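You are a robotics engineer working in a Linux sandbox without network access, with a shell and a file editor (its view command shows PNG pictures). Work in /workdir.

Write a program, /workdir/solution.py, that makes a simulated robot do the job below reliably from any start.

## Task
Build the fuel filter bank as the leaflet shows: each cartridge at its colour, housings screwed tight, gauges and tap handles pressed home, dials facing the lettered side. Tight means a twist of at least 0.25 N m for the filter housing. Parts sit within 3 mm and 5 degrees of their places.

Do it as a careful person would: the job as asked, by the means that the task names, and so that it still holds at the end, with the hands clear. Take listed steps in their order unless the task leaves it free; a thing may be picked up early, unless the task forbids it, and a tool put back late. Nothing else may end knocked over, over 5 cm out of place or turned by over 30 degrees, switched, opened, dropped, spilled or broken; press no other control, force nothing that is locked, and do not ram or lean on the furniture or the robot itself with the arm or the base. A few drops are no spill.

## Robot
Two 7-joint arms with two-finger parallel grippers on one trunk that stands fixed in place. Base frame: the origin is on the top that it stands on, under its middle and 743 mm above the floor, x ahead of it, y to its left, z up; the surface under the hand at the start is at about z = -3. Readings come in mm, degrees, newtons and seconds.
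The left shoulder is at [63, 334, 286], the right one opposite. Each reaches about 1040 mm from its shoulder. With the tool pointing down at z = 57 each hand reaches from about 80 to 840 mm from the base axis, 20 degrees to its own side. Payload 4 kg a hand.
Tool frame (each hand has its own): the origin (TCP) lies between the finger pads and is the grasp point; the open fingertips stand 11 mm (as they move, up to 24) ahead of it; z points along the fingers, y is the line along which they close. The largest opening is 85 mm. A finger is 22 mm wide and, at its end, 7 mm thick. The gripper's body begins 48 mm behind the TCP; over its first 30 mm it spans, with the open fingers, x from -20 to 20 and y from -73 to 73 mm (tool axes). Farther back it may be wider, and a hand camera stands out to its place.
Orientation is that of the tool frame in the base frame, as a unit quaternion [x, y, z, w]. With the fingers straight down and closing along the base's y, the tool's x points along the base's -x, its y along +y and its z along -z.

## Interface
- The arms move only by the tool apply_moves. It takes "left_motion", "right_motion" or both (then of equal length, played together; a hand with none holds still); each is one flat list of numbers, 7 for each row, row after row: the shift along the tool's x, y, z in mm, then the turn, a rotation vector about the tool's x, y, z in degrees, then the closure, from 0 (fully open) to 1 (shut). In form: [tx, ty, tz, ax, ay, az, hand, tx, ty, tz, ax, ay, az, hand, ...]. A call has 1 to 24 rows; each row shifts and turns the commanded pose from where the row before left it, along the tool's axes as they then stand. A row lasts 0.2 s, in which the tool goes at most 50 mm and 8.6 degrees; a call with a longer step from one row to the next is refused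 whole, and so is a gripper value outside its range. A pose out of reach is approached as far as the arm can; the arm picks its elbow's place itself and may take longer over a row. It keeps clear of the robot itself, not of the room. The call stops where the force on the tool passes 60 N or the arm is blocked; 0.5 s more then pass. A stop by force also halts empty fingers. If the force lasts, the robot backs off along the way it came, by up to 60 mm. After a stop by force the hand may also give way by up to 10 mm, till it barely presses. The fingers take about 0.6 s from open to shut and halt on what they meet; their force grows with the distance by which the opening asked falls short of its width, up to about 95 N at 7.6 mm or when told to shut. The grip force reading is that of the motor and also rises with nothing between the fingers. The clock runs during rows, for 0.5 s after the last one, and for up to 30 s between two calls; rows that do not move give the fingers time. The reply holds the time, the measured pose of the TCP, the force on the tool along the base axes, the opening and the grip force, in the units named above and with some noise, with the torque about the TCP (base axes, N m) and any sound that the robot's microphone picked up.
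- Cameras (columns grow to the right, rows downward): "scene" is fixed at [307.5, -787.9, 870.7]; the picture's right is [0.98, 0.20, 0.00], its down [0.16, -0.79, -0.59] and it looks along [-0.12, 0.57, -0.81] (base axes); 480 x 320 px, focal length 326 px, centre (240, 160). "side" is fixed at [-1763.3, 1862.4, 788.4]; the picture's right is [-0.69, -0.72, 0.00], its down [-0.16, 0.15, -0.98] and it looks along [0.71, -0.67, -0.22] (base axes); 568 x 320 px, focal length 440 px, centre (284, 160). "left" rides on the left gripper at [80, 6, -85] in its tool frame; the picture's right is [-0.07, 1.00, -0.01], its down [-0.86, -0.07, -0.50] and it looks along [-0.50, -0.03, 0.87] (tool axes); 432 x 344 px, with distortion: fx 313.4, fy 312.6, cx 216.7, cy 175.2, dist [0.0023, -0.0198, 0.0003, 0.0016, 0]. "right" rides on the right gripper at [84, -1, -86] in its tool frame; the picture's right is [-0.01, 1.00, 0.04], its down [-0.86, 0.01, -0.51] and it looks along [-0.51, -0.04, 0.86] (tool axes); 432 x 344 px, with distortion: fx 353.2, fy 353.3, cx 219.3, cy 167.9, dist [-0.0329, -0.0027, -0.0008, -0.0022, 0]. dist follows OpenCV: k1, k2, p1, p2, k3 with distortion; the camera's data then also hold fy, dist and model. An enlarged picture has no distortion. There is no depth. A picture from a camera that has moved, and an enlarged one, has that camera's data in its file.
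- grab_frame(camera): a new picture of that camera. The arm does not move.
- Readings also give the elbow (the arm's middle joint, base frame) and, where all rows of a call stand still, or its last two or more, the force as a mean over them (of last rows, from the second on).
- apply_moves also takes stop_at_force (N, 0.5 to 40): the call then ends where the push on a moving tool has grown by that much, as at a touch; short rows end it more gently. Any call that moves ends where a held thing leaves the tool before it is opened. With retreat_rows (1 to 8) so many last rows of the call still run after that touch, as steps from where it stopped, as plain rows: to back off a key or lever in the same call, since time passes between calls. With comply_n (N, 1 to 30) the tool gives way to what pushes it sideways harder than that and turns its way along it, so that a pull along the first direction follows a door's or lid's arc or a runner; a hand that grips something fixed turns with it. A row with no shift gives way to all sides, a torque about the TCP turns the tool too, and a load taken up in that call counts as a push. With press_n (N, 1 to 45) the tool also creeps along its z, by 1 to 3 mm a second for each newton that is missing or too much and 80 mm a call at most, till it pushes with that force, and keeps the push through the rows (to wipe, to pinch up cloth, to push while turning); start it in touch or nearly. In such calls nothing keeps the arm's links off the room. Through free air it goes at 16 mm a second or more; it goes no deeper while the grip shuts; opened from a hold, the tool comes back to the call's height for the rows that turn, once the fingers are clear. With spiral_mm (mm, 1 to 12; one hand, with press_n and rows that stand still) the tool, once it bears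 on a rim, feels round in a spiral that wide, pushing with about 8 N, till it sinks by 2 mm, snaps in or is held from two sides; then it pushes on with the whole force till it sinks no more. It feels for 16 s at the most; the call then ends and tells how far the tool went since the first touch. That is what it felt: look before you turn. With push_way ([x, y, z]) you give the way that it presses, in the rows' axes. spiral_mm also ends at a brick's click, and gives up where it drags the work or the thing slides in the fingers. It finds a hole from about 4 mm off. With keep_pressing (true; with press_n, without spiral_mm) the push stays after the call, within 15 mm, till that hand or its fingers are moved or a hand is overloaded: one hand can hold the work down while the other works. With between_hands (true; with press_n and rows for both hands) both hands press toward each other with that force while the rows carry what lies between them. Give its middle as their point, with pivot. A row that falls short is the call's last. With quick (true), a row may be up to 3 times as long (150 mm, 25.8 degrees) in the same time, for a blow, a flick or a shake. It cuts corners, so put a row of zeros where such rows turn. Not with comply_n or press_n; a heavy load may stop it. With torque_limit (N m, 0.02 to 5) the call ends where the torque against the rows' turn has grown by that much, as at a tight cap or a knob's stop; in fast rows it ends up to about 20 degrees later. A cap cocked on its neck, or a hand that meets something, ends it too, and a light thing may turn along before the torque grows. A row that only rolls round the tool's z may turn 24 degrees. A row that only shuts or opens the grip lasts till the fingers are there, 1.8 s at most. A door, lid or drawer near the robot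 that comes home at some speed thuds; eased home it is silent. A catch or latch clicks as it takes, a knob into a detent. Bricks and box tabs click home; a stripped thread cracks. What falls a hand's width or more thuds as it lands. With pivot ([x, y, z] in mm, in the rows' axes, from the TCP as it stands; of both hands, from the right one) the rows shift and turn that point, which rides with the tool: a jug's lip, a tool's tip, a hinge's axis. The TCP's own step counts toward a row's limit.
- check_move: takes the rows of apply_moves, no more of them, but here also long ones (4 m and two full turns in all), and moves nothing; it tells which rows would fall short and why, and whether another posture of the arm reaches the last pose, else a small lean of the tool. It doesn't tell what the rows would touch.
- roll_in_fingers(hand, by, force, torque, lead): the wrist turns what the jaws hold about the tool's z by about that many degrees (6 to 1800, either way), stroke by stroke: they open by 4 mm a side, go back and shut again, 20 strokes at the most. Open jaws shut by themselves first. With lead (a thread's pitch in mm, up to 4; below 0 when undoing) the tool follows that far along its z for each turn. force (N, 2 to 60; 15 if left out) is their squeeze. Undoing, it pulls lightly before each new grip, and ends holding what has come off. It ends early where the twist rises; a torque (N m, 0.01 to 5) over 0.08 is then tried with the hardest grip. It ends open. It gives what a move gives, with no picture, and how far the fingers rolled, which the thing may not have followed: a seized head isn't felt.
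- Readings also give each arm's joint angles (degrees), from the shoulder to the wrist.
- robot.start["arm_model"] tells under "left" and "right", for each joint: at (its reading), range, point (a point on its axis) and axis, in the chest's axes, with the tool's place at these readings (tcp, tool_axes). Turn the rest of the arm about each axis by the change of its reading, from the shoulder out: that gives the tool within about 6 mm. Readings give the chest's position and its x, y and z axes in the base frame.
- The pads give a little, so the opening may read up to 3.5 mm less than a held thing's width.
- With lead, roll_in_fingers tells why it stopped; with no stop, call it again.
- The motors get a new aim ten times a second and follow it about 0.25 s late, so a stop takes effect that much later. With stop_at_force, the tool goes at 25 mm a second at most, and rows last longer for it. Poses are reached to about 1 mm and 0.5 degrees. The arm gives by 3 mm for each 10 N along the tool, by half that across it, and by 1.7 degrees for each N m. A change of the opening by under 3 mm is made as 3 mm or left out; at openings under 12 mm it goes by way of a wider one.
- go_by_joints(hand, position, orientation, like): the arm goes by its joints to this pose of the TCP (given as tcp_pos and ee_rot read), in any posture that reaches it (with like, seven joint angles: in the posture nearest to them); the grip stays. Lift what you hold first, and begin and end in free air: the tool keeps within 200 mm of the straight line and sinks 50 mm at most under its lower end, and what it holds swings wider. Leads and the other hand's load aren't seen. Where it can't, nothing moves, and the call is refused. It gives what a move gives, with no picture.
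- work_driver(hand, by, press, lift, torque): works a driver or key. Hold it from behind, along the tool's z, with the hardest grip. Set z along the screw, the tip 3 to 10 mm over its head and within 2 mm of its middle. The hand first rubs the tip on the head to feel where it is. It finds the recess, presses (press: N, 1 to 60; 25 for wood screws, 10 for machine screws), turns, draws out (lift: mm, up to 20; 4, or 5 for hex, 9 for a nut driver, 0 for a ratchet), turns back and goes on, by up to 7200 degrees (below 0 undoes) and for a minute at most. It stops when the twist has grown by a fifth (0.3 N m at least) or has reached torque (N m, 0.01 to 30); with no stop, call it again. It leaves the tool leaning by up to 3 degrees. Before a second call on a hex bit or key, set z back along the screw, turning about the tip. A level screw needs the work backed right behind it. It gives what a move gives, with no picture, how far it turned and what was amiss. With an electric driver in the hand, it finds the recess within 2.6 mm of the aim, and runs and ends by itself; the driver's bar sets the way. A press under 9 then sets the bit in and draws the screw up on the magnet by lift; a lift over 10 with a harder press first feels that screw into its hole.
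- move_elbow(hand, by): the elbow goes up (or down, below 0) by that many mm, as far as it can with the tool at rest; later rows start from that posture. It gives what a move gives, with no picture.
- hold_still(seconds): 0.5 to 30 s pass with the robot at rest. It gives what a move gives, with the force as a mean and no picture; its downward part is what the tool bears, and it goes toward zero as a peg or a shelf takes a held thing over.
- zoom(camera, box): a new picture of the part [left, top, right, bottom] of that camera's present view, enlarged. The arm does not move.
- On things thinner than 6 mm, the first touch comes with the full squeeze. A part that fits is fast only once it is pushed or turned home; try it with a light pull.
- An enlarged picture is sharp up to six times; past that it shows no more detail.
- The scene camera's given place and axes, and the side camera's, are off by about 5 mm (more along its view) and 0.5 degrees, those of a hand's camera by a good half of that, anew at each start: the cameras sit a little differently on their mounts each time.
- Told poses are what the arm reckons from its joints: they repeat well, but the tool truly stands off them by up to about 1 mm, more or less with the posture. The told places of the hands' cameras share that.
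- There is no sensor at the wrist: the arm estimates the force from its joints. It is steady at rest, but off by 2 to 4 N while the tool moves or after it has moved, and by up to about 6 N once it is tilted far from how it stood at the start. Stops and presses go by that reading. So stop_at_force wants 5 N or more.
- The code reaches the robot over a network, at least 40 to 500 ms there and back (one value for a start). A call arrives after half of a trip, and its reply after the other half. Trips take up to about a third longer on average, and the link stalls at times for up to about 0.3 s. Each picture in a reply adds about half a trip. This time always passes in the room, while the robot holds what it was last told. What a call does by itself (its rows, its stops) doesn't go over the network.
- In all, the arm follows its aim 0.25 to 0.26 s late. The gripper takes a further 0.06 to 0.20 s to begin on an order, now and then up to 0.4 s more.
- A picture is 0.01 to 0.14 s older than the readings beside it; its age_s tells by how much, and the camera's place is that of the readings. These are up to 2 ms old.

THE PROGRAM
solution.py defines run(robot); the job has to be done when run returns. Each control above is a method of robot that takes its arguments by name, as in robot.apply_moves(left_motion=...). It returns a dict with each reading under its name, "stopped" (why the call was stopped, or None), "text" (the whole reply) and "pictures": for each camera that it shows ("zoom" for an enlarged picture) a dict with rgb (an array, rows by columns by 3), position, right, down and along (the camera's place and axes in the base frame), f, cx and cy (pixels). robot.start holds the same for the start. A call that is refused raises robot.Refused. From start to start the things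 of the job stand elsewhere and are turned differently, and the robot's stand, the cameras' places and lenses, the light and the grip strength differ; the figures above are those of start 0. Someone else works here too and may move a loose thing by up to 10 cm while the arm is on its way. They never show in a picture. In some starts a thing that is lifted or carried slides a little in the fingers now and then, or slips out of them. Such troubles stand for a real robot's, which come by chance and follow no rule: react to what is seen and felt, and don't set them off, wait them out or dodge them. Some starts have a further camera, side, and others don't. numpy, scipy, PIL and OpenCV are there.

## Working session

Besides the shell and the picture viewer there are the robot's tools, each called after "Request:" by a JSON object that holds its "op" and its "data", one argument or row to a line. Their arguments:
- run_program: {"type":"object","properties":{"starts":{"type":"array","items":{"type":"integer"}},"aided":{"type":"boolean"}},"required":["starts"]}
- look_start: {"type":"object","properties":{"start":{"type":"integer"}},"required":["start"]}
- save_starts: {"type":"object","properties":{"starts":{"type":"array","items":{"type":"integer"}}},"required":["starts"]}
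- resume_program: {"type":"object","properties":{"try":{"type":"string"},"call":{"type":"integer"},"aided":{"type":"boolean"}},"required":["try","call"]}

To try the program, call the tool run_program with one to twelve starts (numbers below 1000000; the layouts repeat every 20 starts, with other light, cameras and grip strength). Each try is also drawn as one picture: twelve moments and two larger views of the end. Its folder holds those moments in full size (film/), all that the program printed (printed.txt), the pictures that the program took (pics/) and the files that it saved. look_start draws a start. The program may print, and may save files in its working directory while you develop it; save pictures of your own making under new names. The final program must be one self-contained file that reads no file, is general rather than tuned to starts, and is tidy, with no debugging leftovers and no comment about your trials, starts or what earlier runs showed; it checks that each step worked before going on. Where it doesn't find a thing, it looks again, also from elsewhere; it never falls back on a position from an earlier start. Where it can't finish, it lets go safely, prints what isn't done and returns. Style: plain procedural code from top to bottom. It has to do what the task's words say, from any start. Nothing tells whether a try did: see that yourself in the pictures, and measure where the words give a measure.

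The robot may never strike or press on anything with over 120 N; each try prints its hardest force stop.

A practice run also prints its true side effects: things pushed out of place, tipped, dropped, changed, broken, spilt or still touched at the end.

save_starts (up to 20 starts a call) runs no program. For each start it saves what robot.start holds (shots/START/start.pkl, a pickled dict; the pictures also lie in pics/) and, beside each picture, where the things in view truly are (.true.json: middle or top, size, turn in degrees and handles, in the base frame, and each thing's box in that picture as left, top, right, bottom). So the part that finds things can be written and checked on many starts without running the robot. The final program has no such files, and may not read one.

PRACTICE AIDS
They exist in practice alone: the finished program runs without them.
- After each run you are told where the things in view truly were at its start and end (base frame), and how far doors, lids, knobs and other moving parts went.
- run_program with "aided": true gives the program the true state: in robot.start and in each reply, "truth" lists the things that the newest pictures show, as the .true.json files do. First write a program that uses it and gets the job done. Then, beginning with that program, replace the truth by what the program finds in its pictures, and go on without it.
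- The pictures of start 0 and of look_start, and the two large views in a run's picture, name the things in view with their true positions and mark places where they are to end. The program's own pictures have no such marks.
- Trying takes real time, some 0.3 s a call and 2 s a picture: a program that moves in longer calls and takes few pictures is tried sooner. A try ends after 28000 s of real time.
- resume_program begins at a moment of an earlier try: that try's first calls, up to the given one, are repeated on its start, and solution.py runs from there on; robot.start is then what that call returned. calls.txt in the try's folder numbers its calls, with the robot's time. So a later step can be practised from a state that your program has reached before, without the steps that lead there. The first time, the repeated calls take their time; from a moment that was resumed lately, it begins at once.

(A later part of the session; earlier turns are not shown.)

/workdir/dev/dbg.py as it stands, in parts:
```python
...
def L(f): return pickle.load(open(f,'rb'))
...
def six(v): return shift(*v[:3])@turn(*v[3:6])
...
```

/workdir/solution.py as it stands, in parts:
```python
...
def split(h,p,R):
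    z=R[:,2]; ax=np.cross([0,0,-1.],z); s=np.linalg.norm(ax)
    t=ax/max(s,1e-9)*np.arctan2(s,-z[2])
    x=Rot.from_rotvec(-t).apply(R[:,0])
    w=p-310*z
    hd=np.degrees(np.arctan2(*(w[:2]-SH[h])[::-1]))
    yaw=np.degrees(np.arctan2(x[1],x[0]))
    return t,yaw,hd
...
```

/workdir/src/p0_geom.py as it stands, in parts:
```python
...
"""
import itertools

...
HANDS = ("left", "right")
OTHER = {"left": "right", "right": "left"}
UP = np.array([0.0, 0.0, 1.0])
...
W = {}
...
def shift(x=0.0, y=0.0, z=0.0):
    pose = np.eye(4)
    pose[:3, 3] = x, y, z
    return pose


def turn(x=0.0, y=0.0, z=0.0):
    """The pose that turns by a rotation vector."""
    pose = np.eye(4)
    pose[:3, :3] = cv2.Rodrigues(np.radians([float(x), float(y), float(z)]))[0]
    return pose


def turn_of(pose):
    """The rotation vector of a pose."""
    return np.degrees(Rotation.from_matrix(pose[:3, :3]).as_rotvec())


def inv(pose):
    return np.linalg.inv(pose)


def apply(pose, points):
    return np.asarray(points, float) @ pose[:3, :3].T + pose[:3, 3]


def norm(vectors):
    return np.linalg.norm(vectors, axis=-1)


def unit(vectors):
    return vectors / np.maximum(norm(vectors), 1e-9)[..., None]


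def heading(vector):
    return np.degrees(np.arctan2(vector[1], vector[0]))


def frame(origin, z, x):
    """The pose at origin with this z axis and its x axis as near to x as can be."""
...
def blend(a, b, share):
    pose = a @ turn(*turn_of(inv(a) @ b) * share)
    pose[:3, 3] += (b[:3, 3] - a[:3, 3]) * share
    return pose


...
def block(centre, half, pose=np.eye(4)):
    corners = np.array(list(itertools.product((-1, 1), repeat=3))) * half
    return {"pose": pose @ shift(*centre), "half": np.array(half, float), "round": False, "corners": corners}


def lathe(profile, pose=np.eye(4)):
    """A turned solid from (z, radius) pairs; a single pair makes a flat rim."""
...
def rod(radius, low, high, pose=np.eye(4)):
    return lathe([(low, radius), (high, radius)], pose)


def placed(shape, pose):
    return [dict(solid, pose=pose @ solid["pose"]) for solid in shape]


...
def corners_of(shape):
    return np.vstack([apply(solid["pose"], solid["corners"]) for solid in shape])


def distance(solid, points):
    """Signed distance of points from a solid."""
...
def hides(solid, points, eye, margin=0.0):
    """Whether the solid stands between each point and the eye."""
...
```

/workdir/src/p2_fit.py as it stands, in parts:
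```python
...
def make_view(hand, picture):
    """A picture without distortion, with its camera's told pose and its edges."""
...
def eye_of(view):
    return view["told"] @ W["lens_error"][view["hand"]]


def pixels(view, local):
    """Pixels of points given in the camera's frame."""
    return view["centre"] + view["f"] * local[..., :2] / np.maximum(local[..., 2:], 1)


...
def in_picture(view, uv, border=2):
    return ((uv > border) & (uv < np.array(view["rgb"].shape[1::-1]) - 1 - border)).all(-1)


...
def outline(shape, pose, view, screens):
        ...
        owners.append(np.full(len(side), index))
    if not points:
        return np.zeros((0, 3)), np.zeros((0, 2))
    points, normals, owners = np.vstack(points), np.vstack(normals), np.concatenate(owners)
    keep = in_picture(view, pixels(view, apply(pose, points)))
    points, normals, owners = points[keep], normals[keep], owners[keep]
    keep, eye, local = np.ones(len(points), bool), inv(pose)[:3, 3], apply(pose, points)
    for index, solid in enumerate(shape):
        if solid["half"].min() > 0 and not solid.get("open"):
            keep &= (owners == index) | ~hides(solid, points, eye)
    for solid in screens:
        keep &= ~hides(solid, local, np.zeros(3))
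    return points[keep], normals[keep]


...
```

View /workdir/v/m.png

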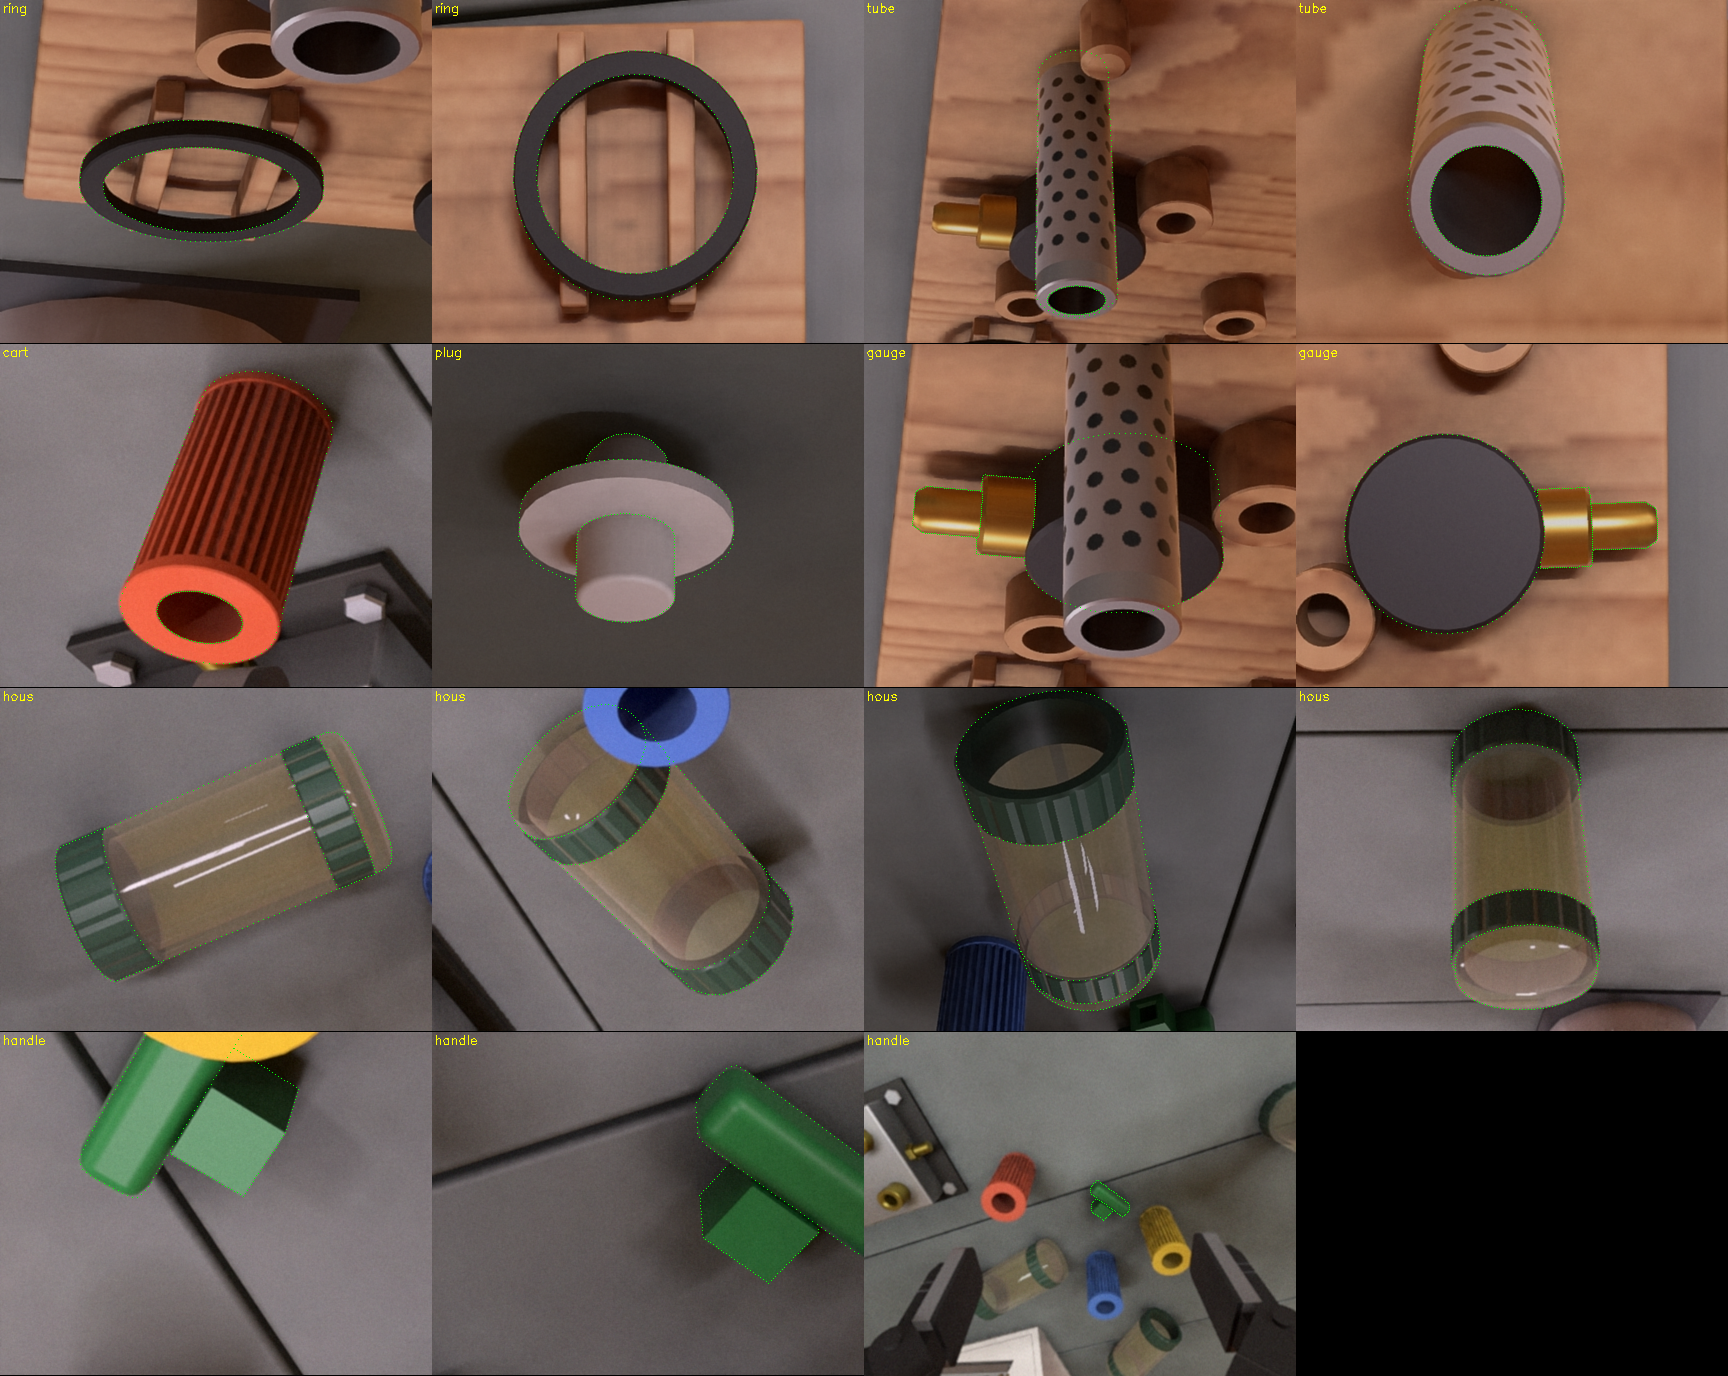

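```bash
cd /workdir; cat > src/p1_shapes.py <<'EOF'
# ---------------------------------------------------------------- the things of the job, at scale 1
# A part's frame has its origin under its foot and z up, as it sits on the bank. The bank's frame lies in the
# middle of its top face, with x from IN to OUT and y away from the lettered side.

def rounded_bar(centre, half, radius):
    bar = block(centre, half)
    ways = unit(np.array([w for w in itertools.product((0, 1, 2), repeat=3) if max(w) == 2], float))
    bar["corners"] = np.vstack([(bar["half"] - radius + radius * ways) * side for side in np.sign(bar["corners"])])
    return bar


SHAPES = {
    "ring": [rod(24.5, 0, 3.6), lathe([(3.6, 19.85)])],
    "tube": [lathe([(0, 7.9), (0.8, 8.5), (64.7, 8.5), (65.5, 7.9)]), lathe([(65.5, 6.05)]), lathe([(0, 6.05)])],
    "cartridge": [rod(16.35, 0, 65.5), lathe([(65.5, 8.9)]), lathe([(0, 8.9)])],
    "plug": [lathe([(0, 4.4), (2, 5.8), (11.2, 5.8)]), rod(15.3, 11.2, 14.9),
             lathe([(14.9, 7), (24.3, 7), (25.3, 6)])],
    "housing": [rod(24, 0, 16.2), rod(23.3, 16.2, 78.5), rod(24, 78.5, 91),
                lathe([(91, 23.3), (94.5, 23.3), (97.4, 22.1), (98.6, 19.2)])],
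    "handle": [block((0, 0, 6.7), (7.5, 7.5, 6.7)), rounded_bar((0, 0, 19.1), (21.2, 7.1, 5.7), 2.3)],
    "gauge": [lathe([(0, 3.3), (2.1, 4.6), (13.1, 4.6)]), rod(7.9, 13.1, 23.3),
              rod(19.45, -8.8, 8.8, shift(z=41.9) @ turn(x=90))],
}

STATIONS = [shift(76.35 * i) for i in (-1, 0, 1)]
TAPS = [shift(133.2 * i, -24.2) for i in (-1, 1)]
SOCKETS = [shift(133.2 * i, 24.2) for i in (-1, 1)]
BANK_HEIGHT, BOSS_HEIGHT, TAP_HEIGHT, SOCKET_HEIGHT = 33.6, 14.1, 10.3, 14.9

FITTINGS = ([block((0, 0, -31.5), (163.4, 54, 2.1))]
            + [lathe([(BOSS_HEIGHT, 5.65), (31.6, 5.65), (33, 3.95)], at) for at in STATIONS]
            + [rod(9.75, 0, SOCKET_HEIGHT, at) for at in SOCKETS]
            + [rod(9.9, 0, TAP_HEIGHT, at) for at in TAPS]
            + [block((0, 0, 16.55), (2.9, 2.9, 6.25), at) for at in TAPS])
BANK_EDGES = (FITTINGS + [block((0, 0, -0.5), (152.3, 43.5, 0.5))]
              + [lathe([rim], at) for at in STATIONS for rim in ((BOSS_HEIGHT, 17.95), (33, 3.95))])
BANK = (FITTINGS + [block((0, 0, -15), (152.3, 43.5, 15)), rod(7, -176, 176, shift(z=-15) @ turn(y=90))]
        + [rod(19.2, 0, BOSS_HEIGHT, at) for at in STATIONS])

# The tray's frame lies in the middle of its top, with the ring rails toward -y.
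TRAY_HEIGHT, RAIL_HEIGHT = 9.3, 7.8
TRAY = ([block((0, 0, -TRAY_HEIGHT / 2), (107, 116.5, TRAY_HEIGHT / 2))]
        + [rod(10, 0, 15, shift(72 * i, -27)) for i in (-1, 0, 1)]
        + [rod(10, 0, 17, shift(38 * i, 32)) for i in (-1, 1)]
        + [rod(5.7, 0, 17, shift(72 * i, 94)) for i in (-1, 0, 1)]
        + [block((72 * i + 11 * j, -86, RAIL_HEIGHT / 2), (2.8, 28, RAIL_HEIGHT / 2))
           for i in (-1, 0, 1) for j in (-1, 1)])

# The leaflet's frame lies on the bench under the middle of its lower edge, and it leans back toward +y.
LEAFLET = [block((0, 141, -1), (195, 141, 1), turn(x=60)), block((0, 110, 50), (195, 50, 50))]

# The robot's fixed parts: the foot, bracket and pole of its head, and the columns of the arms.
SHOULDERS = {"left": np.array([60.0, 330.0, 286.0]), "right": np.array([60.0, -330.0, 286.0])}
STAND = ([rod(52, -10, 90), block((-10, 0, 105), (95, 32, 22)),
          rod(22, 0, 1100, frame((3, 0, 105), (-0.22, -0.02, 1), (1, 0, 0)))]
         + [rod(50, -10, 335, shift(*at[:2])) for at in SHOULDERS.values()]
         + [block((*at[:2], -4), (54, 54, 8)) for at in SHOULDERS.values()])


# ---------------------------------------------------------------- the hand, in the tool's frame

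FULL_OPENING = 85.2


def tip_reach(opening):
    """How far the fingertips stand ahead of the TCP: the fingers swing forward as they shut."""
    return np.sqrt(57.15 ** 2 - (opening / 2 - 5.5) ** 2) - 32.5


def hand_shape(opening):
    tip, gap = tip_reach(opening), opening / 2
    shape = [rod(38, -310, -100), block((0, 0, -75), (20, 42, 27)), block((-45, 0, -102), (12, 18, 19)),
             block((65, 0, -112), (32, 8, 16)), block((86, 0, -97), (18, 20, 19)), block((55, 0, -155), (26, 47, 14))]
    for side in (-1, 1):
        shape += [block((0, side * (gap + 3.4), tip - 20), (11, 3.4, 18)),
                  block((0, side * (gap + 3.4), tip - 2), (8.5, 3.4, 2)),
                  block((0, side * (gap + 10), tip - 23), (8, 3.4, 16.5)),
                  block((0, side * (gap + 16), tip - 50), (19.5, 16, 12)),
                  block((0, side * (gap / 5 + 45), tip - 82), (14, 20, 22))]
    return shape


def pad_edges():
    """The outlines of the fully open pads, and the seams between their rubber and metal."""
    a = np.radians(np.arange(0, 91, 15))
    face = [(side * x, z) for side in (-1, 1)
            for x, z in [(10.9, -25.7), *zip(6.3 + 4.6 * np.cos(a), 6.4 + 4.6 * np.sin(a))]]
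    edges = []
    for side in (-1, 1):
        for corners in ([(x, side * y, z) for x, z in face for y in (42.6, 49.26)],
                        [(10.9, side * 44.18, z) for z in (-24.7, 7)]):
            edges.append(dict(block((0, 0, 0), (0, 0, 0)), corners=np.array(corners)))
    return edges


def skin(shape):
    """Points spread over the surface of a shape."""
    points = []
    for solid in shape:
        half = solid["half"]
        grid = np.array(list(itertools.product(
            *[np.linspace(-1, 1, 2 + int(2 * h / np.clip(half.min() + 4, 8, 20))) for h in half])))
        grid = grid[np.abs(grid).max(1) == 1]
        if solid["round"]:
            grid[:, :2] = unit(grid[:, :2]) * np.abs(grid[:, :2]).max(1)[:, None]
        points.append(apply(solid["pose"], grid * half))
    return np.vstack(points)


@functools.cache
def hand_skin(opening):
    return skin(hand_shape(opening))


def clearance(points, solids, limit):
    """The least distance between the points and the solids, counted up to limit."""
    if not solids:
        return limit
    poses, halves = np.array([s["pose"] for s in solids]), np.array([s["half"] for s in solids])
    extents = (np.abs(poses[:, :3, :3]) * halves[:, None]).sum(2)
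    apart = np.maximum(points.min(0) - poses[:, :3, 3], poses[:, :3, 3] - points.max(0)) - extents
    return min([limit] + [distance(solids[i], points).min() for i in np.flatnonzero(apart.max(1) < limit)])


def shape_of(part, pose=None):
    return placed(W["shapes"][part["kind"]], part["pose"] if pose is None else pose)


def obstacles(but=None):
    """All that stands on the bench, except one part and what the hands hold."""
    parts = [p for p in W["parts"] if p is not but and all(p is not held for held in W["held"].values())]
    return STAND + W["fixtures"] + [solid for part in parts for solid in shape_of(part)]


EOF
sed -i 's/^import itertools/import functools\nimport itertools/' src/p0_geom.py
sed -i 's/ and not solid.get("open")//' src/p2_fit.py
cat > src/p3_move.py <<'EOF'
# ---------------------------------------------------------------- the arms' geometry

UPPER_ARM, FOREARM, WRIST_TO_TCP, LINK_RADIUS = 420.8, 314.3, 309.6, 50.0
JOINT_MARGINS = np.array([8, 6, 8, 2.5, 8, 5, 6])
TUCKED = np.array([0.0, -20, 0, 105, 0, 90, 0])


def forward(hand, angles):
    """The tool's pose, and a point and the direction of each joint's axis."""
    model = W["robot"].start["arm_model"][hand]
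    pose, points, axes = shift(*W["robot"].start["chest position"]), [], []
    for point, axis, angle in zip(np.array(model["point"]), np.array(model["axis"]), angles - np.array(model["at"])):
        points.append(apply(pose, point))
        axes.append(pose[:3, :3] @ axis)
        step = turn(*axis * angle)
        step[:3, 3] = point - step[:3, :3] @ point
        pose = pose @ step
    return pose @ frame(model["tcp"], model["tool_axes"][2], model["tool_axes"][0]), np.array(points), np.array(axes)


def within_limits(hand, angles, share=1.0):
    low, high = np.array(W["robot"].start["arm_model"][hand]["range"]).T
    return bool(np.all((angles > low + share * JOINT_MARGINS) & (angles < high - share * JOINT_MARGINS)))


def reach_from(hand, angles, pose):
    """The joint angles that the arm comes to when it goes from these to the pose, or None."""
    for _ in range(25):
        now, points, axes = forward(hand, angles)
        miss = np.r_[pose[:3, 3] - now[:3, 3], 300 * np.radians(turn_of(pose @ inv(now)))]
        if norm(miss) < 0.3:
            return angles if within_limits(hand, angles) else None
        slope = np.vstack([np.cross(axes, now[:3, 3] - points).T, 300 * axes.T])
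        change = np.degrees(slope.T @ np.linalg.solve(slope @ slope.T + 25 * np.eye(6), miss))
        angles = angles + change * min(1, 12 / np.abs(change).max())
    return None


def rough_postures(hand, pose):
    """Joint angles that about reach the pose with the elbow up, the easiest first."""
    span = pose[:3, 3] - WRIST_TO_TCP * pose[:3, 2] - SHOULDERS[hand]
    if not 240 < norm(span) < UPPER_ARM + FOREARM - 12:
        return []
    side = 1 if hand == "left" else -1
    out = (UPPER_ARM ** 2 - FOREARM ** 2 + span @ span) / (2 * norm(span))
    found = []
    for swivel, lean, flip in itertools.product(range(-60, 61, 12), (1, -1), (1, -1)):
        elbow = apply(frame((0, 0, 0), span, UP) @ turn(z=swivel), (np.sqrt(UPPER_ARM ** 2 - out ** 2), 0, out))
        angles, axes = [], np.eye(4)
        for link, sign in ((unit(elbow), lean), (unit(span - elbow), 1), (pose[:3, 2], flip)):
            local = link @ axes[:3, :3]
            angles += [heading(sign * local), sign * np.degrees(np.arccos(np.clip(local[2], -1, 1)))]
            axes = axes @ turn(z=angles[-2]) @ turn(y=angles[-1])
        angles = np.array(angles + [heading(-pose[:3, 0] @ axes[:3, :3])]) * (-side, 1, side, 1, side, 1, side)
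        if within_limits(hand, angles, 0.0):
            cramped = max(0, 25 - abs(angles[5])) + max(0, abs(angles[6]) - 150)
            found.append((abs(swivel) + 0.3 * (abs(angles[2]) + abs(angles[4])) + 2 * cramped, angles))
    return [angles for _, angles in sorted(found, key=lambda item: item[0])]


def link_points(hand, angles):
    """Points along the middle of the upper arm and the forearm."""
    points = forward(hand, angles)[1]
    return np.vstack([np.linspace(points[1], points[3], 9)[3:], np.linspace(points[3], points[5], 7)[1:]])


def arm_shape(hand, angles):
    """The upper arm, the forearm, the hand and what it holds."""
    pose, points, _ = forward(hand, angles)
    links = [rod(LINK_RADIUS, -45, norm(b - a) + 45, frame(a, b - a, (0.6, 0.8, 0.01)))
             for a, b in ((points[1], points[3]), (points[3], points[5]))]
    return links + placed(hand_shape(opening(hand)) + load_shape(hand), pose)


def load_shape(hand):
    part = W["held"][hand]
    return shape_of(part, part["in_hand"]) if part else []


def arm_clearance(hand, angles, tool_points, solids, limit):
    """How far the arm, with these points riding on its tool, stays from the solids and the bench."""
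    points = apply(forward(hand, angles)[0], tool_points)
    return min(clearance(points, solids, limit), points[:, 2].min() - W["bench"],
               clearance(link_points(hand, angles), solids, limit + LINK_RADIUS) - LINK_RADIUS)


def posture_for(hand, poses, solids=()):
    """Joint angles for the first pose from which straight moves reach all the others, or None."""
    solids = STAND + W["fixtures"] + list(solids)
    for angles in rough_postures(hand, poses[0])[:6]:
        chain = []
        for pose in poses:
            angles = reach_from(hand, angles, pose)
            if angles is None or clearance(link_points(hand, angles), solids, 99) < LINK_RADIUS + 25:
                break
            if clearance(apply(pose, hand_skin(60)), arm_shape(hand, angles)[:1], 99) < 20:
                break
            chain.append(angles)
        else:
            return chain[0]
    return None


# ---------------------------------------------------------------- moving

class Setback(Exception):
    """A step did not work out."""


def call(control, **arguments):
    reply = getattr(W["robot"], control)(**arguments)
    W["now"] = {**W["now"], **reply}
    return reply


def tool(hand):
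    pose = shift(*W["now"][hand + "_tcp_pos"])
    pose[:3, :3] = Rotation.from_quat(W["now"][hand + "_ee_rot"]).as_matrix()
    return pose


def joints(hand):
    return np.array(W["now"][hand + "_joint angles"], float)


def opening(hand):
    return W["now"][hand + "_gripper_width"]


def force(hand):
    return np.array(W["now"][hand + "_ft_force"], float)


def play(hand, steps, **options):
    """Plays rows of shift and turn with the grip as it was last set."""
    rows = [float(value) for step in steps for value in (*step, W["closure"][hand])]
    return call("apply_moves", **{hand + "_motion": rows}, **options)


def set_opening(hand, width):
    W["closure"][hand] = float(np.clip(1 - width / FULL_OPENING, 0, 1))
    play(hand, [np.zeros(6)])


def glide(hand, pose, pace=30.0, **options):
    """Moves the tool in a straight line, by at most pace mm a row."""
    start = tool(hand)
    count = int(max(norm(pose[:3, 3] - start[:3, 3]) / pace, norm(turn_of(inv(start) @ pose)) / 7)) + 1
    way = [blend(start, pose, share) for share in np.linspace(0, 1, count + 1)]
    steps = [np.r_[(inv(a) @ b)[:3, 3], turn_of(inv(a) @ b)] for a, b in zip(way, way[1:])]
    for first in range(0, count, 24):
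        reply = play(hand, steps[first:first + 24], **options)
        if reply["stopped"]:
            break
    return reply


def glide_freely(hand, pose, pace=30.0):
    reply = glide(hand, pose, pace)
    if reply["stopped"] or norm(tool(hand)[:3, 3] - pose[:3, 3]) > 4:
        raise Setback(f"the {hand} hand did not get there ({reply['stopped']})")


def settle(hand, pose, point=(0, 0, 0), within=0.25):
    """Goes to a pose and trims it till a point of the tool is where it should be."""
    for _ in range(4):
        glide_freely(hand, pose, 20)
        if norm(apply(tool(hand), point) - apply(pose, point)) < within:
            break


def joint_steps(start, goal):
    return np.linspace(start, goal, 2 + int(np.abs(goal - start) @ (11, 11, 8, 9, 6, 6, 2) / 22))


def find_route(hand, goal, solids):
    """Joint angles to pass through, so that the arm gets to the goal clear of the solids; or None."""
    start = joints(hand)
    points = np.vstack([hand_skin(round(opening(hand)))] + [skin([solid]) for solid in load_shape(hand)])
    room = min(25, 0.8 * min(arm_clearance(hand, end, points, solids, 32) for end in (start, goal)) - 0.5)
    sides = []
    for end in (start, goal):
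        pose = forward(hand, end)[0]
        near = [reach_from(hand, end, away) for away in (pose @ shift(z=-90), shift(z=130) @ pose)]
        tucked = np.r_[np.clip(end[0] - end[2], -160, 160), TUCKED[1:6], end[6]]
        sides.append([angles for angles in near if angles is not None] + [tucked])
    stops = [start] + sides[0] + sides[1][::-1] + [goal]

    @functools.cache
    def is_free(a, b):
        return all(arm_clearance(hand, angles, points, solids + arm_shape(hand, angles)[:1], 32) > min(room, 15)
                   for angles in joint_steps(stops[a], stops[b])[1:-1])

    routes = [(0, *between, len(stops) - 1) for count in range(len(stops) - 1)
              for between in itertools.combinations(range(1, len(stops) - 1), count)]
    for route in sorted(routes, key=lambda r: sum(norm(stops[a] - stops[b]) + 15 for a, b in zip(r, r[1:]))):
        if all(is_free(a, b) for a, b in zip(route, route[1:])):
            return [stops[i] for i in route]
    return None


def swing(hand, goal):
    """Goes straight in joint space, in legs that are short enough to keep the tool near a straight line."""
    way = np.array([forward(hand, angles)[0][:3, 3] for angles in np.linspace(joints(hand), goal, 9)])
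    bulge = norm(way - np.linspace(way[0], way[-1], 9)).max()
    for angles in np.linspace(joints(hand), goal, 2 + int(np.sqrt(bulge / 120)))[1:]:
        pose = forward(hand, angles)[0]
        reply = call("go_by_joints", hand=hand, position=pose[:3, 3].tolist(), like=angles.tolist(),
                     orientation=Rotation.from_matrix(pose[:3, :3]).as_quat().tolist())
        if reply["stopped"]:
            raise Setback(f"the {hand} arm was stopped ({reply['stopped']})")


def make_room(hand, postures):
    """Tucks the other arm away if it is near any of these postures of this one."""
    other = OTHER[hand]
    solids = [solid for angles in postures for solid in arm_shape(hand, angles)]
    points = hand_skin(round(opening(other)))
    if W["held"][other] or arm_clearance(other, joints(other), points, solids, 80) >= 80:
        return
    tucks = [np.r_[first, TUCKED[1:6], joints(other)[6]] for first in (-50, -90, -10, -130, 30)]
    for goal in sorted(tucks, key=lambda angles: -arm_clearance(other, angles, points, solids, 80)):
        route = find_route(other, goal, obstacles() + arm_shape(hand, joints(hand)))
        if route:
            for angles in route[1:]:
                swing(other, angles)
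            return


def travel(hand, goal, then=()):
    """Takes the arm to these joint angles, with room for the straight moves that follow."""
    ahead = [goal] + [angles for pose in then if (angles := reach_from(hand, goal, pose)) is not None]
    make_room(hand, ahead + list(np.linspace(joints(hand), goal, 6)[1:-1]))
    route = find_route(hand, goal, obstacles() + arm_shape(OTHER[hand], joints(OTHER[hand])))
    if not route:
        raise Setback(f"the {hand} arm has no clear way")
    for angles in route[1:]:
        swing(hand, angles)


# ---------------------------------------------------------------- looking

def tool_in_camera(hand):
    return inv(W["lens_error"][hand]) @ np.mean(W["mounts"][hand], axis=0)


def look(hand, points=None, margin=8.0):
    """A view from a hand's camera: all it sees, or enlarged round some points."""
    if points is None:
        picture = call("grab_frame", camera=hand)["pictures"][hand]
    else:
        lens = W["robot"].start["pictures"][hand]
        size = np.array(np.shape(lens["rgb"])[1::-1])
        local = apply(tool_in_camera(hand) @ inv(tool(hand)), points)
        uv = pixels({"centre": np.array([lens["cx"], lens["cy"]]), "f": lens["f"]}, local)
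        half = np.ptp(uv, axis=0) / 2 + margin * lens["f"] / max(local[:, 2].min(), 50)
        half = size * np.clip((half / size).max(), 1 / 12, 1 / 2)
        middle = np.clip((uv.min(0) + uv.max(0)) / 2, half, size - half)
        box = [int(round(edge)) for edge in (*(middle - half), *(middle + half))]
        picture = call("zoom", camera=hand, box=box)["pictures"]["zoom"]
    view = make_view(hand, picture)
    view["fingers"] = hand_shape(opening(hand))[6:]
    view["arms"] = arm_shape(hand, joints(hand))[:1] + arm_shape(OTHER[hand], joints(OTHER[hand]))[:18]
    return view


def screens_in(view, solids=()):
    """The robot's own parts and some further solids, in the frame of the view's camera."""
    eye = inv(eye_of(view))
    screens = placed(view["fingers"], tool_in_camera(view["hand"]))
    for solid in placed(view["arms"] + list(solids), eye):
        centre, radius = solid["pose"][:3, 3], norm(solid["half"])
        if centre[2] < 2 * radius or in_picture(view, pixels(view, centre), -1.5 * radius * view["f"] / centre[2]):
            screens.append(solid)
    return screens


def pause():
    call("hold_still", seconds=0.5)


def aim_camera(hand, target, away, leans=(0, 15, 30), spins=range(0, 360, 30), bearings=range(0, 360, 45)):
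    """Points a hand's camera at the target from about so far away. Tells whether it could."""
    options = []
    for lean in leans:
        for bearing, spin in itertools.product(bearings if lean else (0,), spins):
            line = (turn(z=bearing) @ turn(y=lean))[:3, 2]
            pose = frame(target + away * line, -line, turn(z=spin)[:3, 0]) @ tool_in_camera(hand)
            options.append((2 * abs(lean - leans[0]) + slant(pose) + 0.3 * norm(turn_of(inv(tool(hand)) @ pose)), pose))
    solids = obstacles()
    for _, pose in sorted(options, key=lambda option: option[0]):
        eye = (pose @ inv(tool_in_camera(hand)))[:3, 3]
        if slant(pose) > 62 or clearance(apply(pose, hand_skin(85)), solids, 30) < 30:
            continue
        angles = posture_for(hand, [pose])
        if angles is None or any(hides(s, target[None], eye, 15)[0] for s in STAND + arm_shape(hand, angles)[:1]):
            continue
        travel(hand, angles)
        pause()
        return True
    return False


def slant(pose):
    """How far the tool is from pointing straight down."""
    return np.degrees(np.arccos(np.clip(-pose[2, 2], -1, 1)))


EOF
cat > dev/log.py <<'EOF'
# ---- dev logging
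_call=call; W['n']=0
def call(control,**a):
    t=time.time()
    try: r=_call(control,**a)
    except Exception as e:
        print('   REFUSED',control,e); raise
    W['n']+=1
    if control not in('zoom','grab_frame','check_move'):
        h=a.get('hand') or ('left' if 'left_motion' in a else 'right' if 'right_motion' in a else W.get('lasth','left')); W['lasth']=h
        ex=' | '.join(l for l in r['text'].split('\n') if not l.startswith(('t:','left_','right_','chest','left joints','right joints')))
        o={k:v for k,v in a.items() if k not in('left_motion','right_motion','hand','position','orientation','like')}
        print(f"   #{W['n']} t{r['t']} {control[:5]} {h[0]} {o or ''} p{r[h+'_tcp_pos']} F{r[h+'_ft_force']} M{r[h+'_ft_torque']} w{r[h+'_gripper_width']} g{r[h+'_grasp_force']}",('STOP '+r['stopped']) if r['stopped'] else '',ex,flush=True)
    return r
_look=look
def look(hand,*a,**k):
    v=_look(hand,*a,**k); v['n']=W['n']
    os.makedirs('views',exist_ok=True)
    pickle.dump({**{k:x for k,x in v.items() if k!='slopes'},'tool':tool(hand),'opening':opening(hand)},open(f"views/{W['n']:04d}.pkl",'wb'))
    return v
EOF
cat > dev/e1.py <<'EOF'
def run(robot):
    W.update(robot=robot,now=robot.start,parts=[],fixtures=[block((700,0,100),(260,900,170)),block((300,0,40),(180,900,70))],bench=-3,held={h:None for h in HANDS},closure={h:0. for h in HANDS},
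       lens_error={h:np.eye(4) for h in HANDS},shapes=SHAPES)
    W['mounts']={h:[inv(make_view(h,robot.start['pictures'][h])['told'])@tool(h)] for h in HANDS}
    pickle.dump(robot.start,open('start.pkl','wb'))
    for h,s in(('left',1),('right',-1)):
        for i,(x,y) in enumerate([(400,110),(400,380),(380,680),(190,660),(230,380),(190,110)]):
            t=time.process_time()
            ok=aim_camera(h,np.array([x,s*y,0.]),440)
            print(h,x,y,ok,joints(h),round(slant(tool(h))),time.process_time()-t)
            look(h)
            if i==0:
                for side in(-1,1): look(h,apply(tool(h),corners_of(pad_edges()[side+1:side+2])),6)
EOF
cat src/p0_geom.py src/p1_shapes.py src/p2_fit.py src/p3_move.py dev/dbg.py dev/log.py dev/e1.py > solution.py
```

```text
(no output)
```

Request:
{"op": "run_program", "data": {
  "starts": [0,19]
}}

```text
start 0: the program crashed; ended at 0 s after 0 calls; force stops 0; side effects: none; picture: runs/007_start0/film.png
truly, at the start (base frame, mm): seal ring middle [206.0, -330.0, 16.0], turned 70.0 degrees; core tube middle [360.0, -326.0, 39.0], turned -168.0 degrees; coarse cartridge middle [388.0, 305.0, 30.0], turned 51.0 degrees; end plug middle [220.0, -141.0, 10.0], turned -14.0 degrees; seal ring middle [207.0, -399.0, 16.0], turned 102.0 degrees; core tube middle [395.0, -404.0, 39.0], turned 104.0 degrees; medium cartridge middle [301.0, 187.0, 30.0], turned -146.0 degrees; end plug middle [475.0, -514.0, 10.0], turned 169.0 degrees; seal ring middle [202.0, -475.0, 16.0], turned 94.0 degrees; core tube middle [371.0, -479.0, 39.0], turned -7.0 degrees; fine cartridge middle [429.0, 239.0, 30.0], turned 20.0 degrees; end plug middle [360.0, -161.0, 10.0], turned -41.0 degrees; filter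 housing middle [308.0, 428.0, 47.0], turned -115.0 degrees; filter housing middle [556.0, 261.0, 21.0], turned 138.0 degrees; filter housing middle [410.0, 153.0, 21.0], turned -70.0 degrees; pressure gauge middle [305.0, -328.0, 16.0], turned 2.0 degrees
truly, at the end (base frame, mm): seal ring middle [206.0, -330.0, 16.0], turned 70.0 degrees; core tube middle [360.0, -326.0, 39.0], turned -168.0 degrees; coarse cartridge middle [388.0, 305.0, 30.0], turned 51.0 degrees; end plug middle [220.0, -141.0, 10.0], turned -14.0 degrees; seal ring middle [207.0, -399.0, 16.0], turned 102.0 degrees; core tube middle [395.0, -404.0, 39.0], turned 104.0 degrees; medium cartridge middle [301.0, 187.0, 30.0], turned -146.0 degrees; end plug middle [475.0, -514.0, 10.0], turned 169.0 degrees; seal ring middle [202.0, -475.0, 16.0], turned 94.0 degrees; core tube middle [371.0, -479.0, 39.0], turned -7.0 degrees; fine cartridge middle [429.0, 239.0, 30.0], turned 20.0 degrees; end plug middle [360.0, -161.0, 10.0], turned -41.0 degrees; filter housing middle [308.0, 428.0, 47.0], turned -115.0 degrees; filter housing middle [556.0, 261.0, 21.0], turned 138.0 degrees; filter housing middle [410.0, 153.0, 21.0], turned -70.0 degrees; pressure gauge middle [305.0, -328.0, 16.0], turned 2.0 degrees
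Traceback (most recent call last):
  File "solution.py", line 783, in run
    ok=aim_camera(h,np.array([x,s*y,0.]),440)
  File "solution.py", line 695, in aim_camera
    travel(hand, angles)
    ~~~~~~^^^^^^^^^^^^^^
  File "solution.py", line 633, in travel
    raise Setback(f"the {hand} arm has no clear way")
<run_path>.Setback: the left arm has no clear way

start 19: the program crashed; ended at 0 s after 0 calls; force stops 0; side effects: none; picture: runs/007_start19/film.png
truly, at the start (base frame, mm): seal ring middle [237.0, 116.0, 14.0], turned 84.0 degrees; core tube middle [399.0, 140.0, 38.0], turned 41.0 degrees; coarse cartridge middle [228.0, 649.0, 28.0], turned -93.0 degrees; end plug middle [340.0, 333.0, 7.0], turned 125.0 degrees; seal ring middle [238.0, 50.0, 14.0], turned -82.0 degrees; core tube middle [404.0, 47.0, 38.0], turned -143.0 degrees; medium cartridge middle [260.0, 792.0, 28.0], turned -146.0 degrees; end plug middle [144.0, 182.0, 7.0], turned -170.0 degrees; seal ring middle [247.0, -23.0, 14.0], turned 92.0 degrees; core tube middle [442.0, 4.0, 38.0], turned 3.0 degrees; fine cartridge middle [111.0, 575.0, 28.0], turned -73.0 degrees; filter housing middle [457.0, 769.0, 19.0], turned 23.0 degrees; filter housing middle [339.0, 666.0, 19.0], turned -12.0 degrees; filter housing middle [376.0, 523.0, 19.0], turned -114.0 degrees; pressure gauge middle [323.0, 17.0, 14.0], turned -16.0 degrees; red tap handle middle [60.0, 650.0, 2.0], turned -48.0 degrees
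truly, at the end (base frame, mm): seal ring middle [237.0, 116.0, 14.0], turned 84.0 degrees; core tube middle [399.0, 140.0, 38.0], turned 41.0 degrees; coarse cartridge middle [228.0, 649.0, 28.0], turned -93.0 degrees; end plug middle [340.0, 333.0, 7.0], turned 125.0 degrees; seal ring middle [238.0, 50.0, 14.0], turned -82.0 degrees; core tube middle [404.0, 47.0, 38.0], turned -143.0 degrees; medium cartridge middle [260.0, 792.0, 28.0], turned -146.0 degrees; end plug middle [144.0, 182.0, 7.0], turned -170.0 degrees; seal ring middle [247.0, -23.0, 14.0], turned 92.0 degrees; core tube middle [442.0, 4.0, 38.0], turned 3.0 degrees; fine cartridge middle [111.0, 575.0, 28.0], turned -73.0 degrees; filter housing middle [457.0, 769.0, 19.0], turned 23.0 degrees; filter housing middle [339.0, 666.0, 19.0], turned -12.0 degrees; filter housing middle [376.0, 523.0, 19.0], turned -114.0 degrees; pressure gauge middle [323.0, 17.0, 14.0], turned -16.0 degrees; red tap handle middle [60.0, 650.0, 2.0], turned -48.0 degrees
Traceback (most recent call last):
  File "solution.py", line 783, in run
    ok=aim_camera(h,np.array([x,s*y,0.]),440)
  File "solution.py", line 695, in aim_camera
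    travel(hand, angles)
    ~~~~~~^^^^^^^^^^^^^^
  File "solution.py", line 633, in travel
    raise Setback(f"the {hand} arm has no clear way")
<run_path>.Setback: the left arm has no clear way
```

```bash
cd /workdir; cat > dev/sub.py <<'EOF'
def sub(f,*pairs):
    s=open(f).read()
    for a,b in zip(pairs[::2],pairs[1::2]):
        assert s.count(a)==1,(s.count(a),a)
        s=s.replace(a,b)
    open(f,'w').write(s)
EOF
python3 - <<'EOF'
exec(open('dev/sub.py').read())
sub('src/p3_move.py','''        return all(arm_clearance(hand, angles, points, solids + arm_shape(hand, angles)[:1], 32) > min(room, 15)
''','''        return all(arm_clearance(hand, angles, points, solids, 32) > room and not folds_onto_itself(hand, angles)
''','room = min(25,','room = min(20,',
'''            if clearance(apply(pose, hand_skin(60)), arm_shape(hand, angles)[:1], 99) < 20:
''','''            if folds_onto_itself(hand, angles, 20):
''','''def posture_for(''','''def folds_onto_itself(hand, angles, gap=12):
    pose, points, _ = forward(hand, angles)
    return clearance(apply(pose, hand_skin(60)), [link(points[1], points[3])], gap) < gap


def posture_for(''','''def arm_shape(''','''def link(a, b):
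    return rod(LINK_RADIUS, -45, norm(b - a) + 45, frame(a, b - a, (0.6, 0.8, 0.01)))


def arm_shape(''','''    links = [rod(LINK_RADIUS, -45, norm(b - a) + 45, frame(a, b - a, (0.6, 0.8, 0.01)))
             for a, b in ((points[1], points[3]), (points[3], points[5]))]
''','''    links = [link(points[1], points[3]), link(points[3], points[5])]
''')
s=open('dev/log.py').read()
s=s.replace("_call=call;","""if not globals().get('FAKE'):
    _logf=open('log.txt','w'); _print=print
    def print(*a,**k): _print(*a,file=_logf,flush=True)
_call=call;""")
open('dev/log.py','w').write(s)
EOF
cat > dev/fake.py <<'EOF'
class Fake:
    class Refused(Exception): pass
    def __init__(s,n):
        s.start=L(f'/workdir/shots/{n}/start.pkl'); s.r={k:v for k,v in s.start.items() if k!='pictures'}; s.r['text']=''
    def put(s,h,q):
        T=forward(h,q)[0]; s.r[h+'_joint angles']=list(q); s.r[h+'_tcp_pos']=[round(float(x),1) for x in T[:3,3]]; s.r[h+'_ee_rot']=list(Rotation.from_matrix(T[:3,:3]).as_quat())
    def go_by_joints(s,hand,position,orientation,like):
        s.r['t']+=round(1+abs(np.array(like)-s.r[hand+'_joint angles']).max()/20); s.put(hand,np.array(like)); return dict(s.r)
    def hold_still(s,seconds): return dict(s.r)
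    def apply_moves(s,left_motion=None,right_motion=None,**k):
        for h,m in(('left',left_motion),('right',right_motion)):
            if m is None: continue
            q=np.array(s.r[h+'_joint angles']); T=forward(h,q)[0]
            for row in np.reshape(m,(-1,7)):
                T=T@six(row); q2=reach_from(h,q,T); q=q if q2 is None else q2; s.r[h+'_gripper_width']=85.2*(1-row[6])
            s.put(h,q)
        return dict(s.r)
    def grab_frame(s,camera): return {'pictures':s.start['pictures']}
    def zoom(s,camera,box): return {'pictures':{'zoom':s.start['pictures'][camera]}}
EOF
mkdir -p /tmp/f; (echo FAKE=1; cat src/p0_geom.py src/p1_shapes.py src/p2_fit.py src/p3_move.py dev/dbg.py dev/fake.py dev/e1.py; echo 'for n in (0,19): run(Fake(n)); print(W["now"]["t"])') > /tmp/f/t.py; cd /tmp/f; python3 t.py
```

```text
left 400 110 True [ 22.59  36.63   0.02  58.61 -12.45 111.95 151.39] 30 0.09270172100000007
left 400 380 True [  15.13   33.2    38.57   70.44   -9.63  110.88 -161.69] 30 0.181227649
left 380 680 True [ -28.87   33.58    0.02   63.98   25.13   98.54 -125.06] 30 0.1110390859999999
left 190 660 True [ -40.22   10.81    0.07   98.55   27.87   83.06 -120.38] 30 0.08106121199999994
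left 230 380 True [   6.53    4.79    0.11  105.74   11.01   97.22 -161.91] 30 0.07992283099999997
left 190 110 True [ 46.87  16.76   0.06  90.63  -8.99 101.05 159.53] 30 0.1083633530000001
right 400 110 True [ 22.    37.35   0.02  58.39 -13.79 111.5  156.33] 30 0.13349718300000002
right 400 380 True [   4.64   31.9    19.68   69.26   -5.02  110.46 -165.23] 30 0.2023847459999999
right 380 680 True [ -28.56   34.66    0.02   63.17   24.74   99.97 -120.68] 30 0.09087242900000003
right 190 660 True [ -39.59   11.82    0.07   98.38   27.59   84.14 -116.46] 30 0.07815010999999994
right 230 380 True [   6.32    6.      0.11  105.51    9.93   97.29 -157.22] 30 0.08630202599999981
right 190 110 True [ 46.15  17.59   0.06  90.57 -10.2  100.53 164.87] 30 0.19295915900000016
120.0
left 400 110 True [ 22.13  33.11   0.02  61.5  -10.12 107.06 151.57] 24 0.25256545399999997
left 400 380 True [  15.45   30.67   40.57   71.65  -10.97  106.77 -161.46] 24 0.09969203700000007
left 380 680 True [ -31.12   33.52    0.02   60.75   20.43   98.12 -123.36] 24 0.10774117199999989
left 190 660 True [ -43.34   10.82    0.08   95.04   22.65   82.91 -116.35] 24 0.07686497899999978
left 230 380 True [   3.29    2.49    0.12  104.72    9.65   94.65 -159.44] 24 0.0779392600000004
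left 190 110 True [ 45.98  13.4    0.07  91.73  -7.38  97.58 159.39] 24 0.10436745000000025
right 400 110 True [  7.9    9.68   0.07  97.97 -26.7   75.05  95.02] 26 0.10348972000000023
right 400 380 True [-30.89  17.05   0.05  88.21 -19.19  92.12 128.41] 26 0.0801419619999999
right 380 680 True [-63.16  37.65   0.02  54.83 -19.16 104.92 126.28] 26 0.0951794239999999
right 190 660 True [-82.11  26.07   0.03  74.63 -12.02 102.1  147.21] 26 0.06925845399999986
right 230 380 True [-62.58  -8.69   0.17 116.55 -18.59  90.21 130.88] 26 0.09103326099999975
right 190 110 True [ 41.48 -31.49   0.31 128.67 -13.68  60.62  28.43] 26 0.13378101200000003
86.0
```

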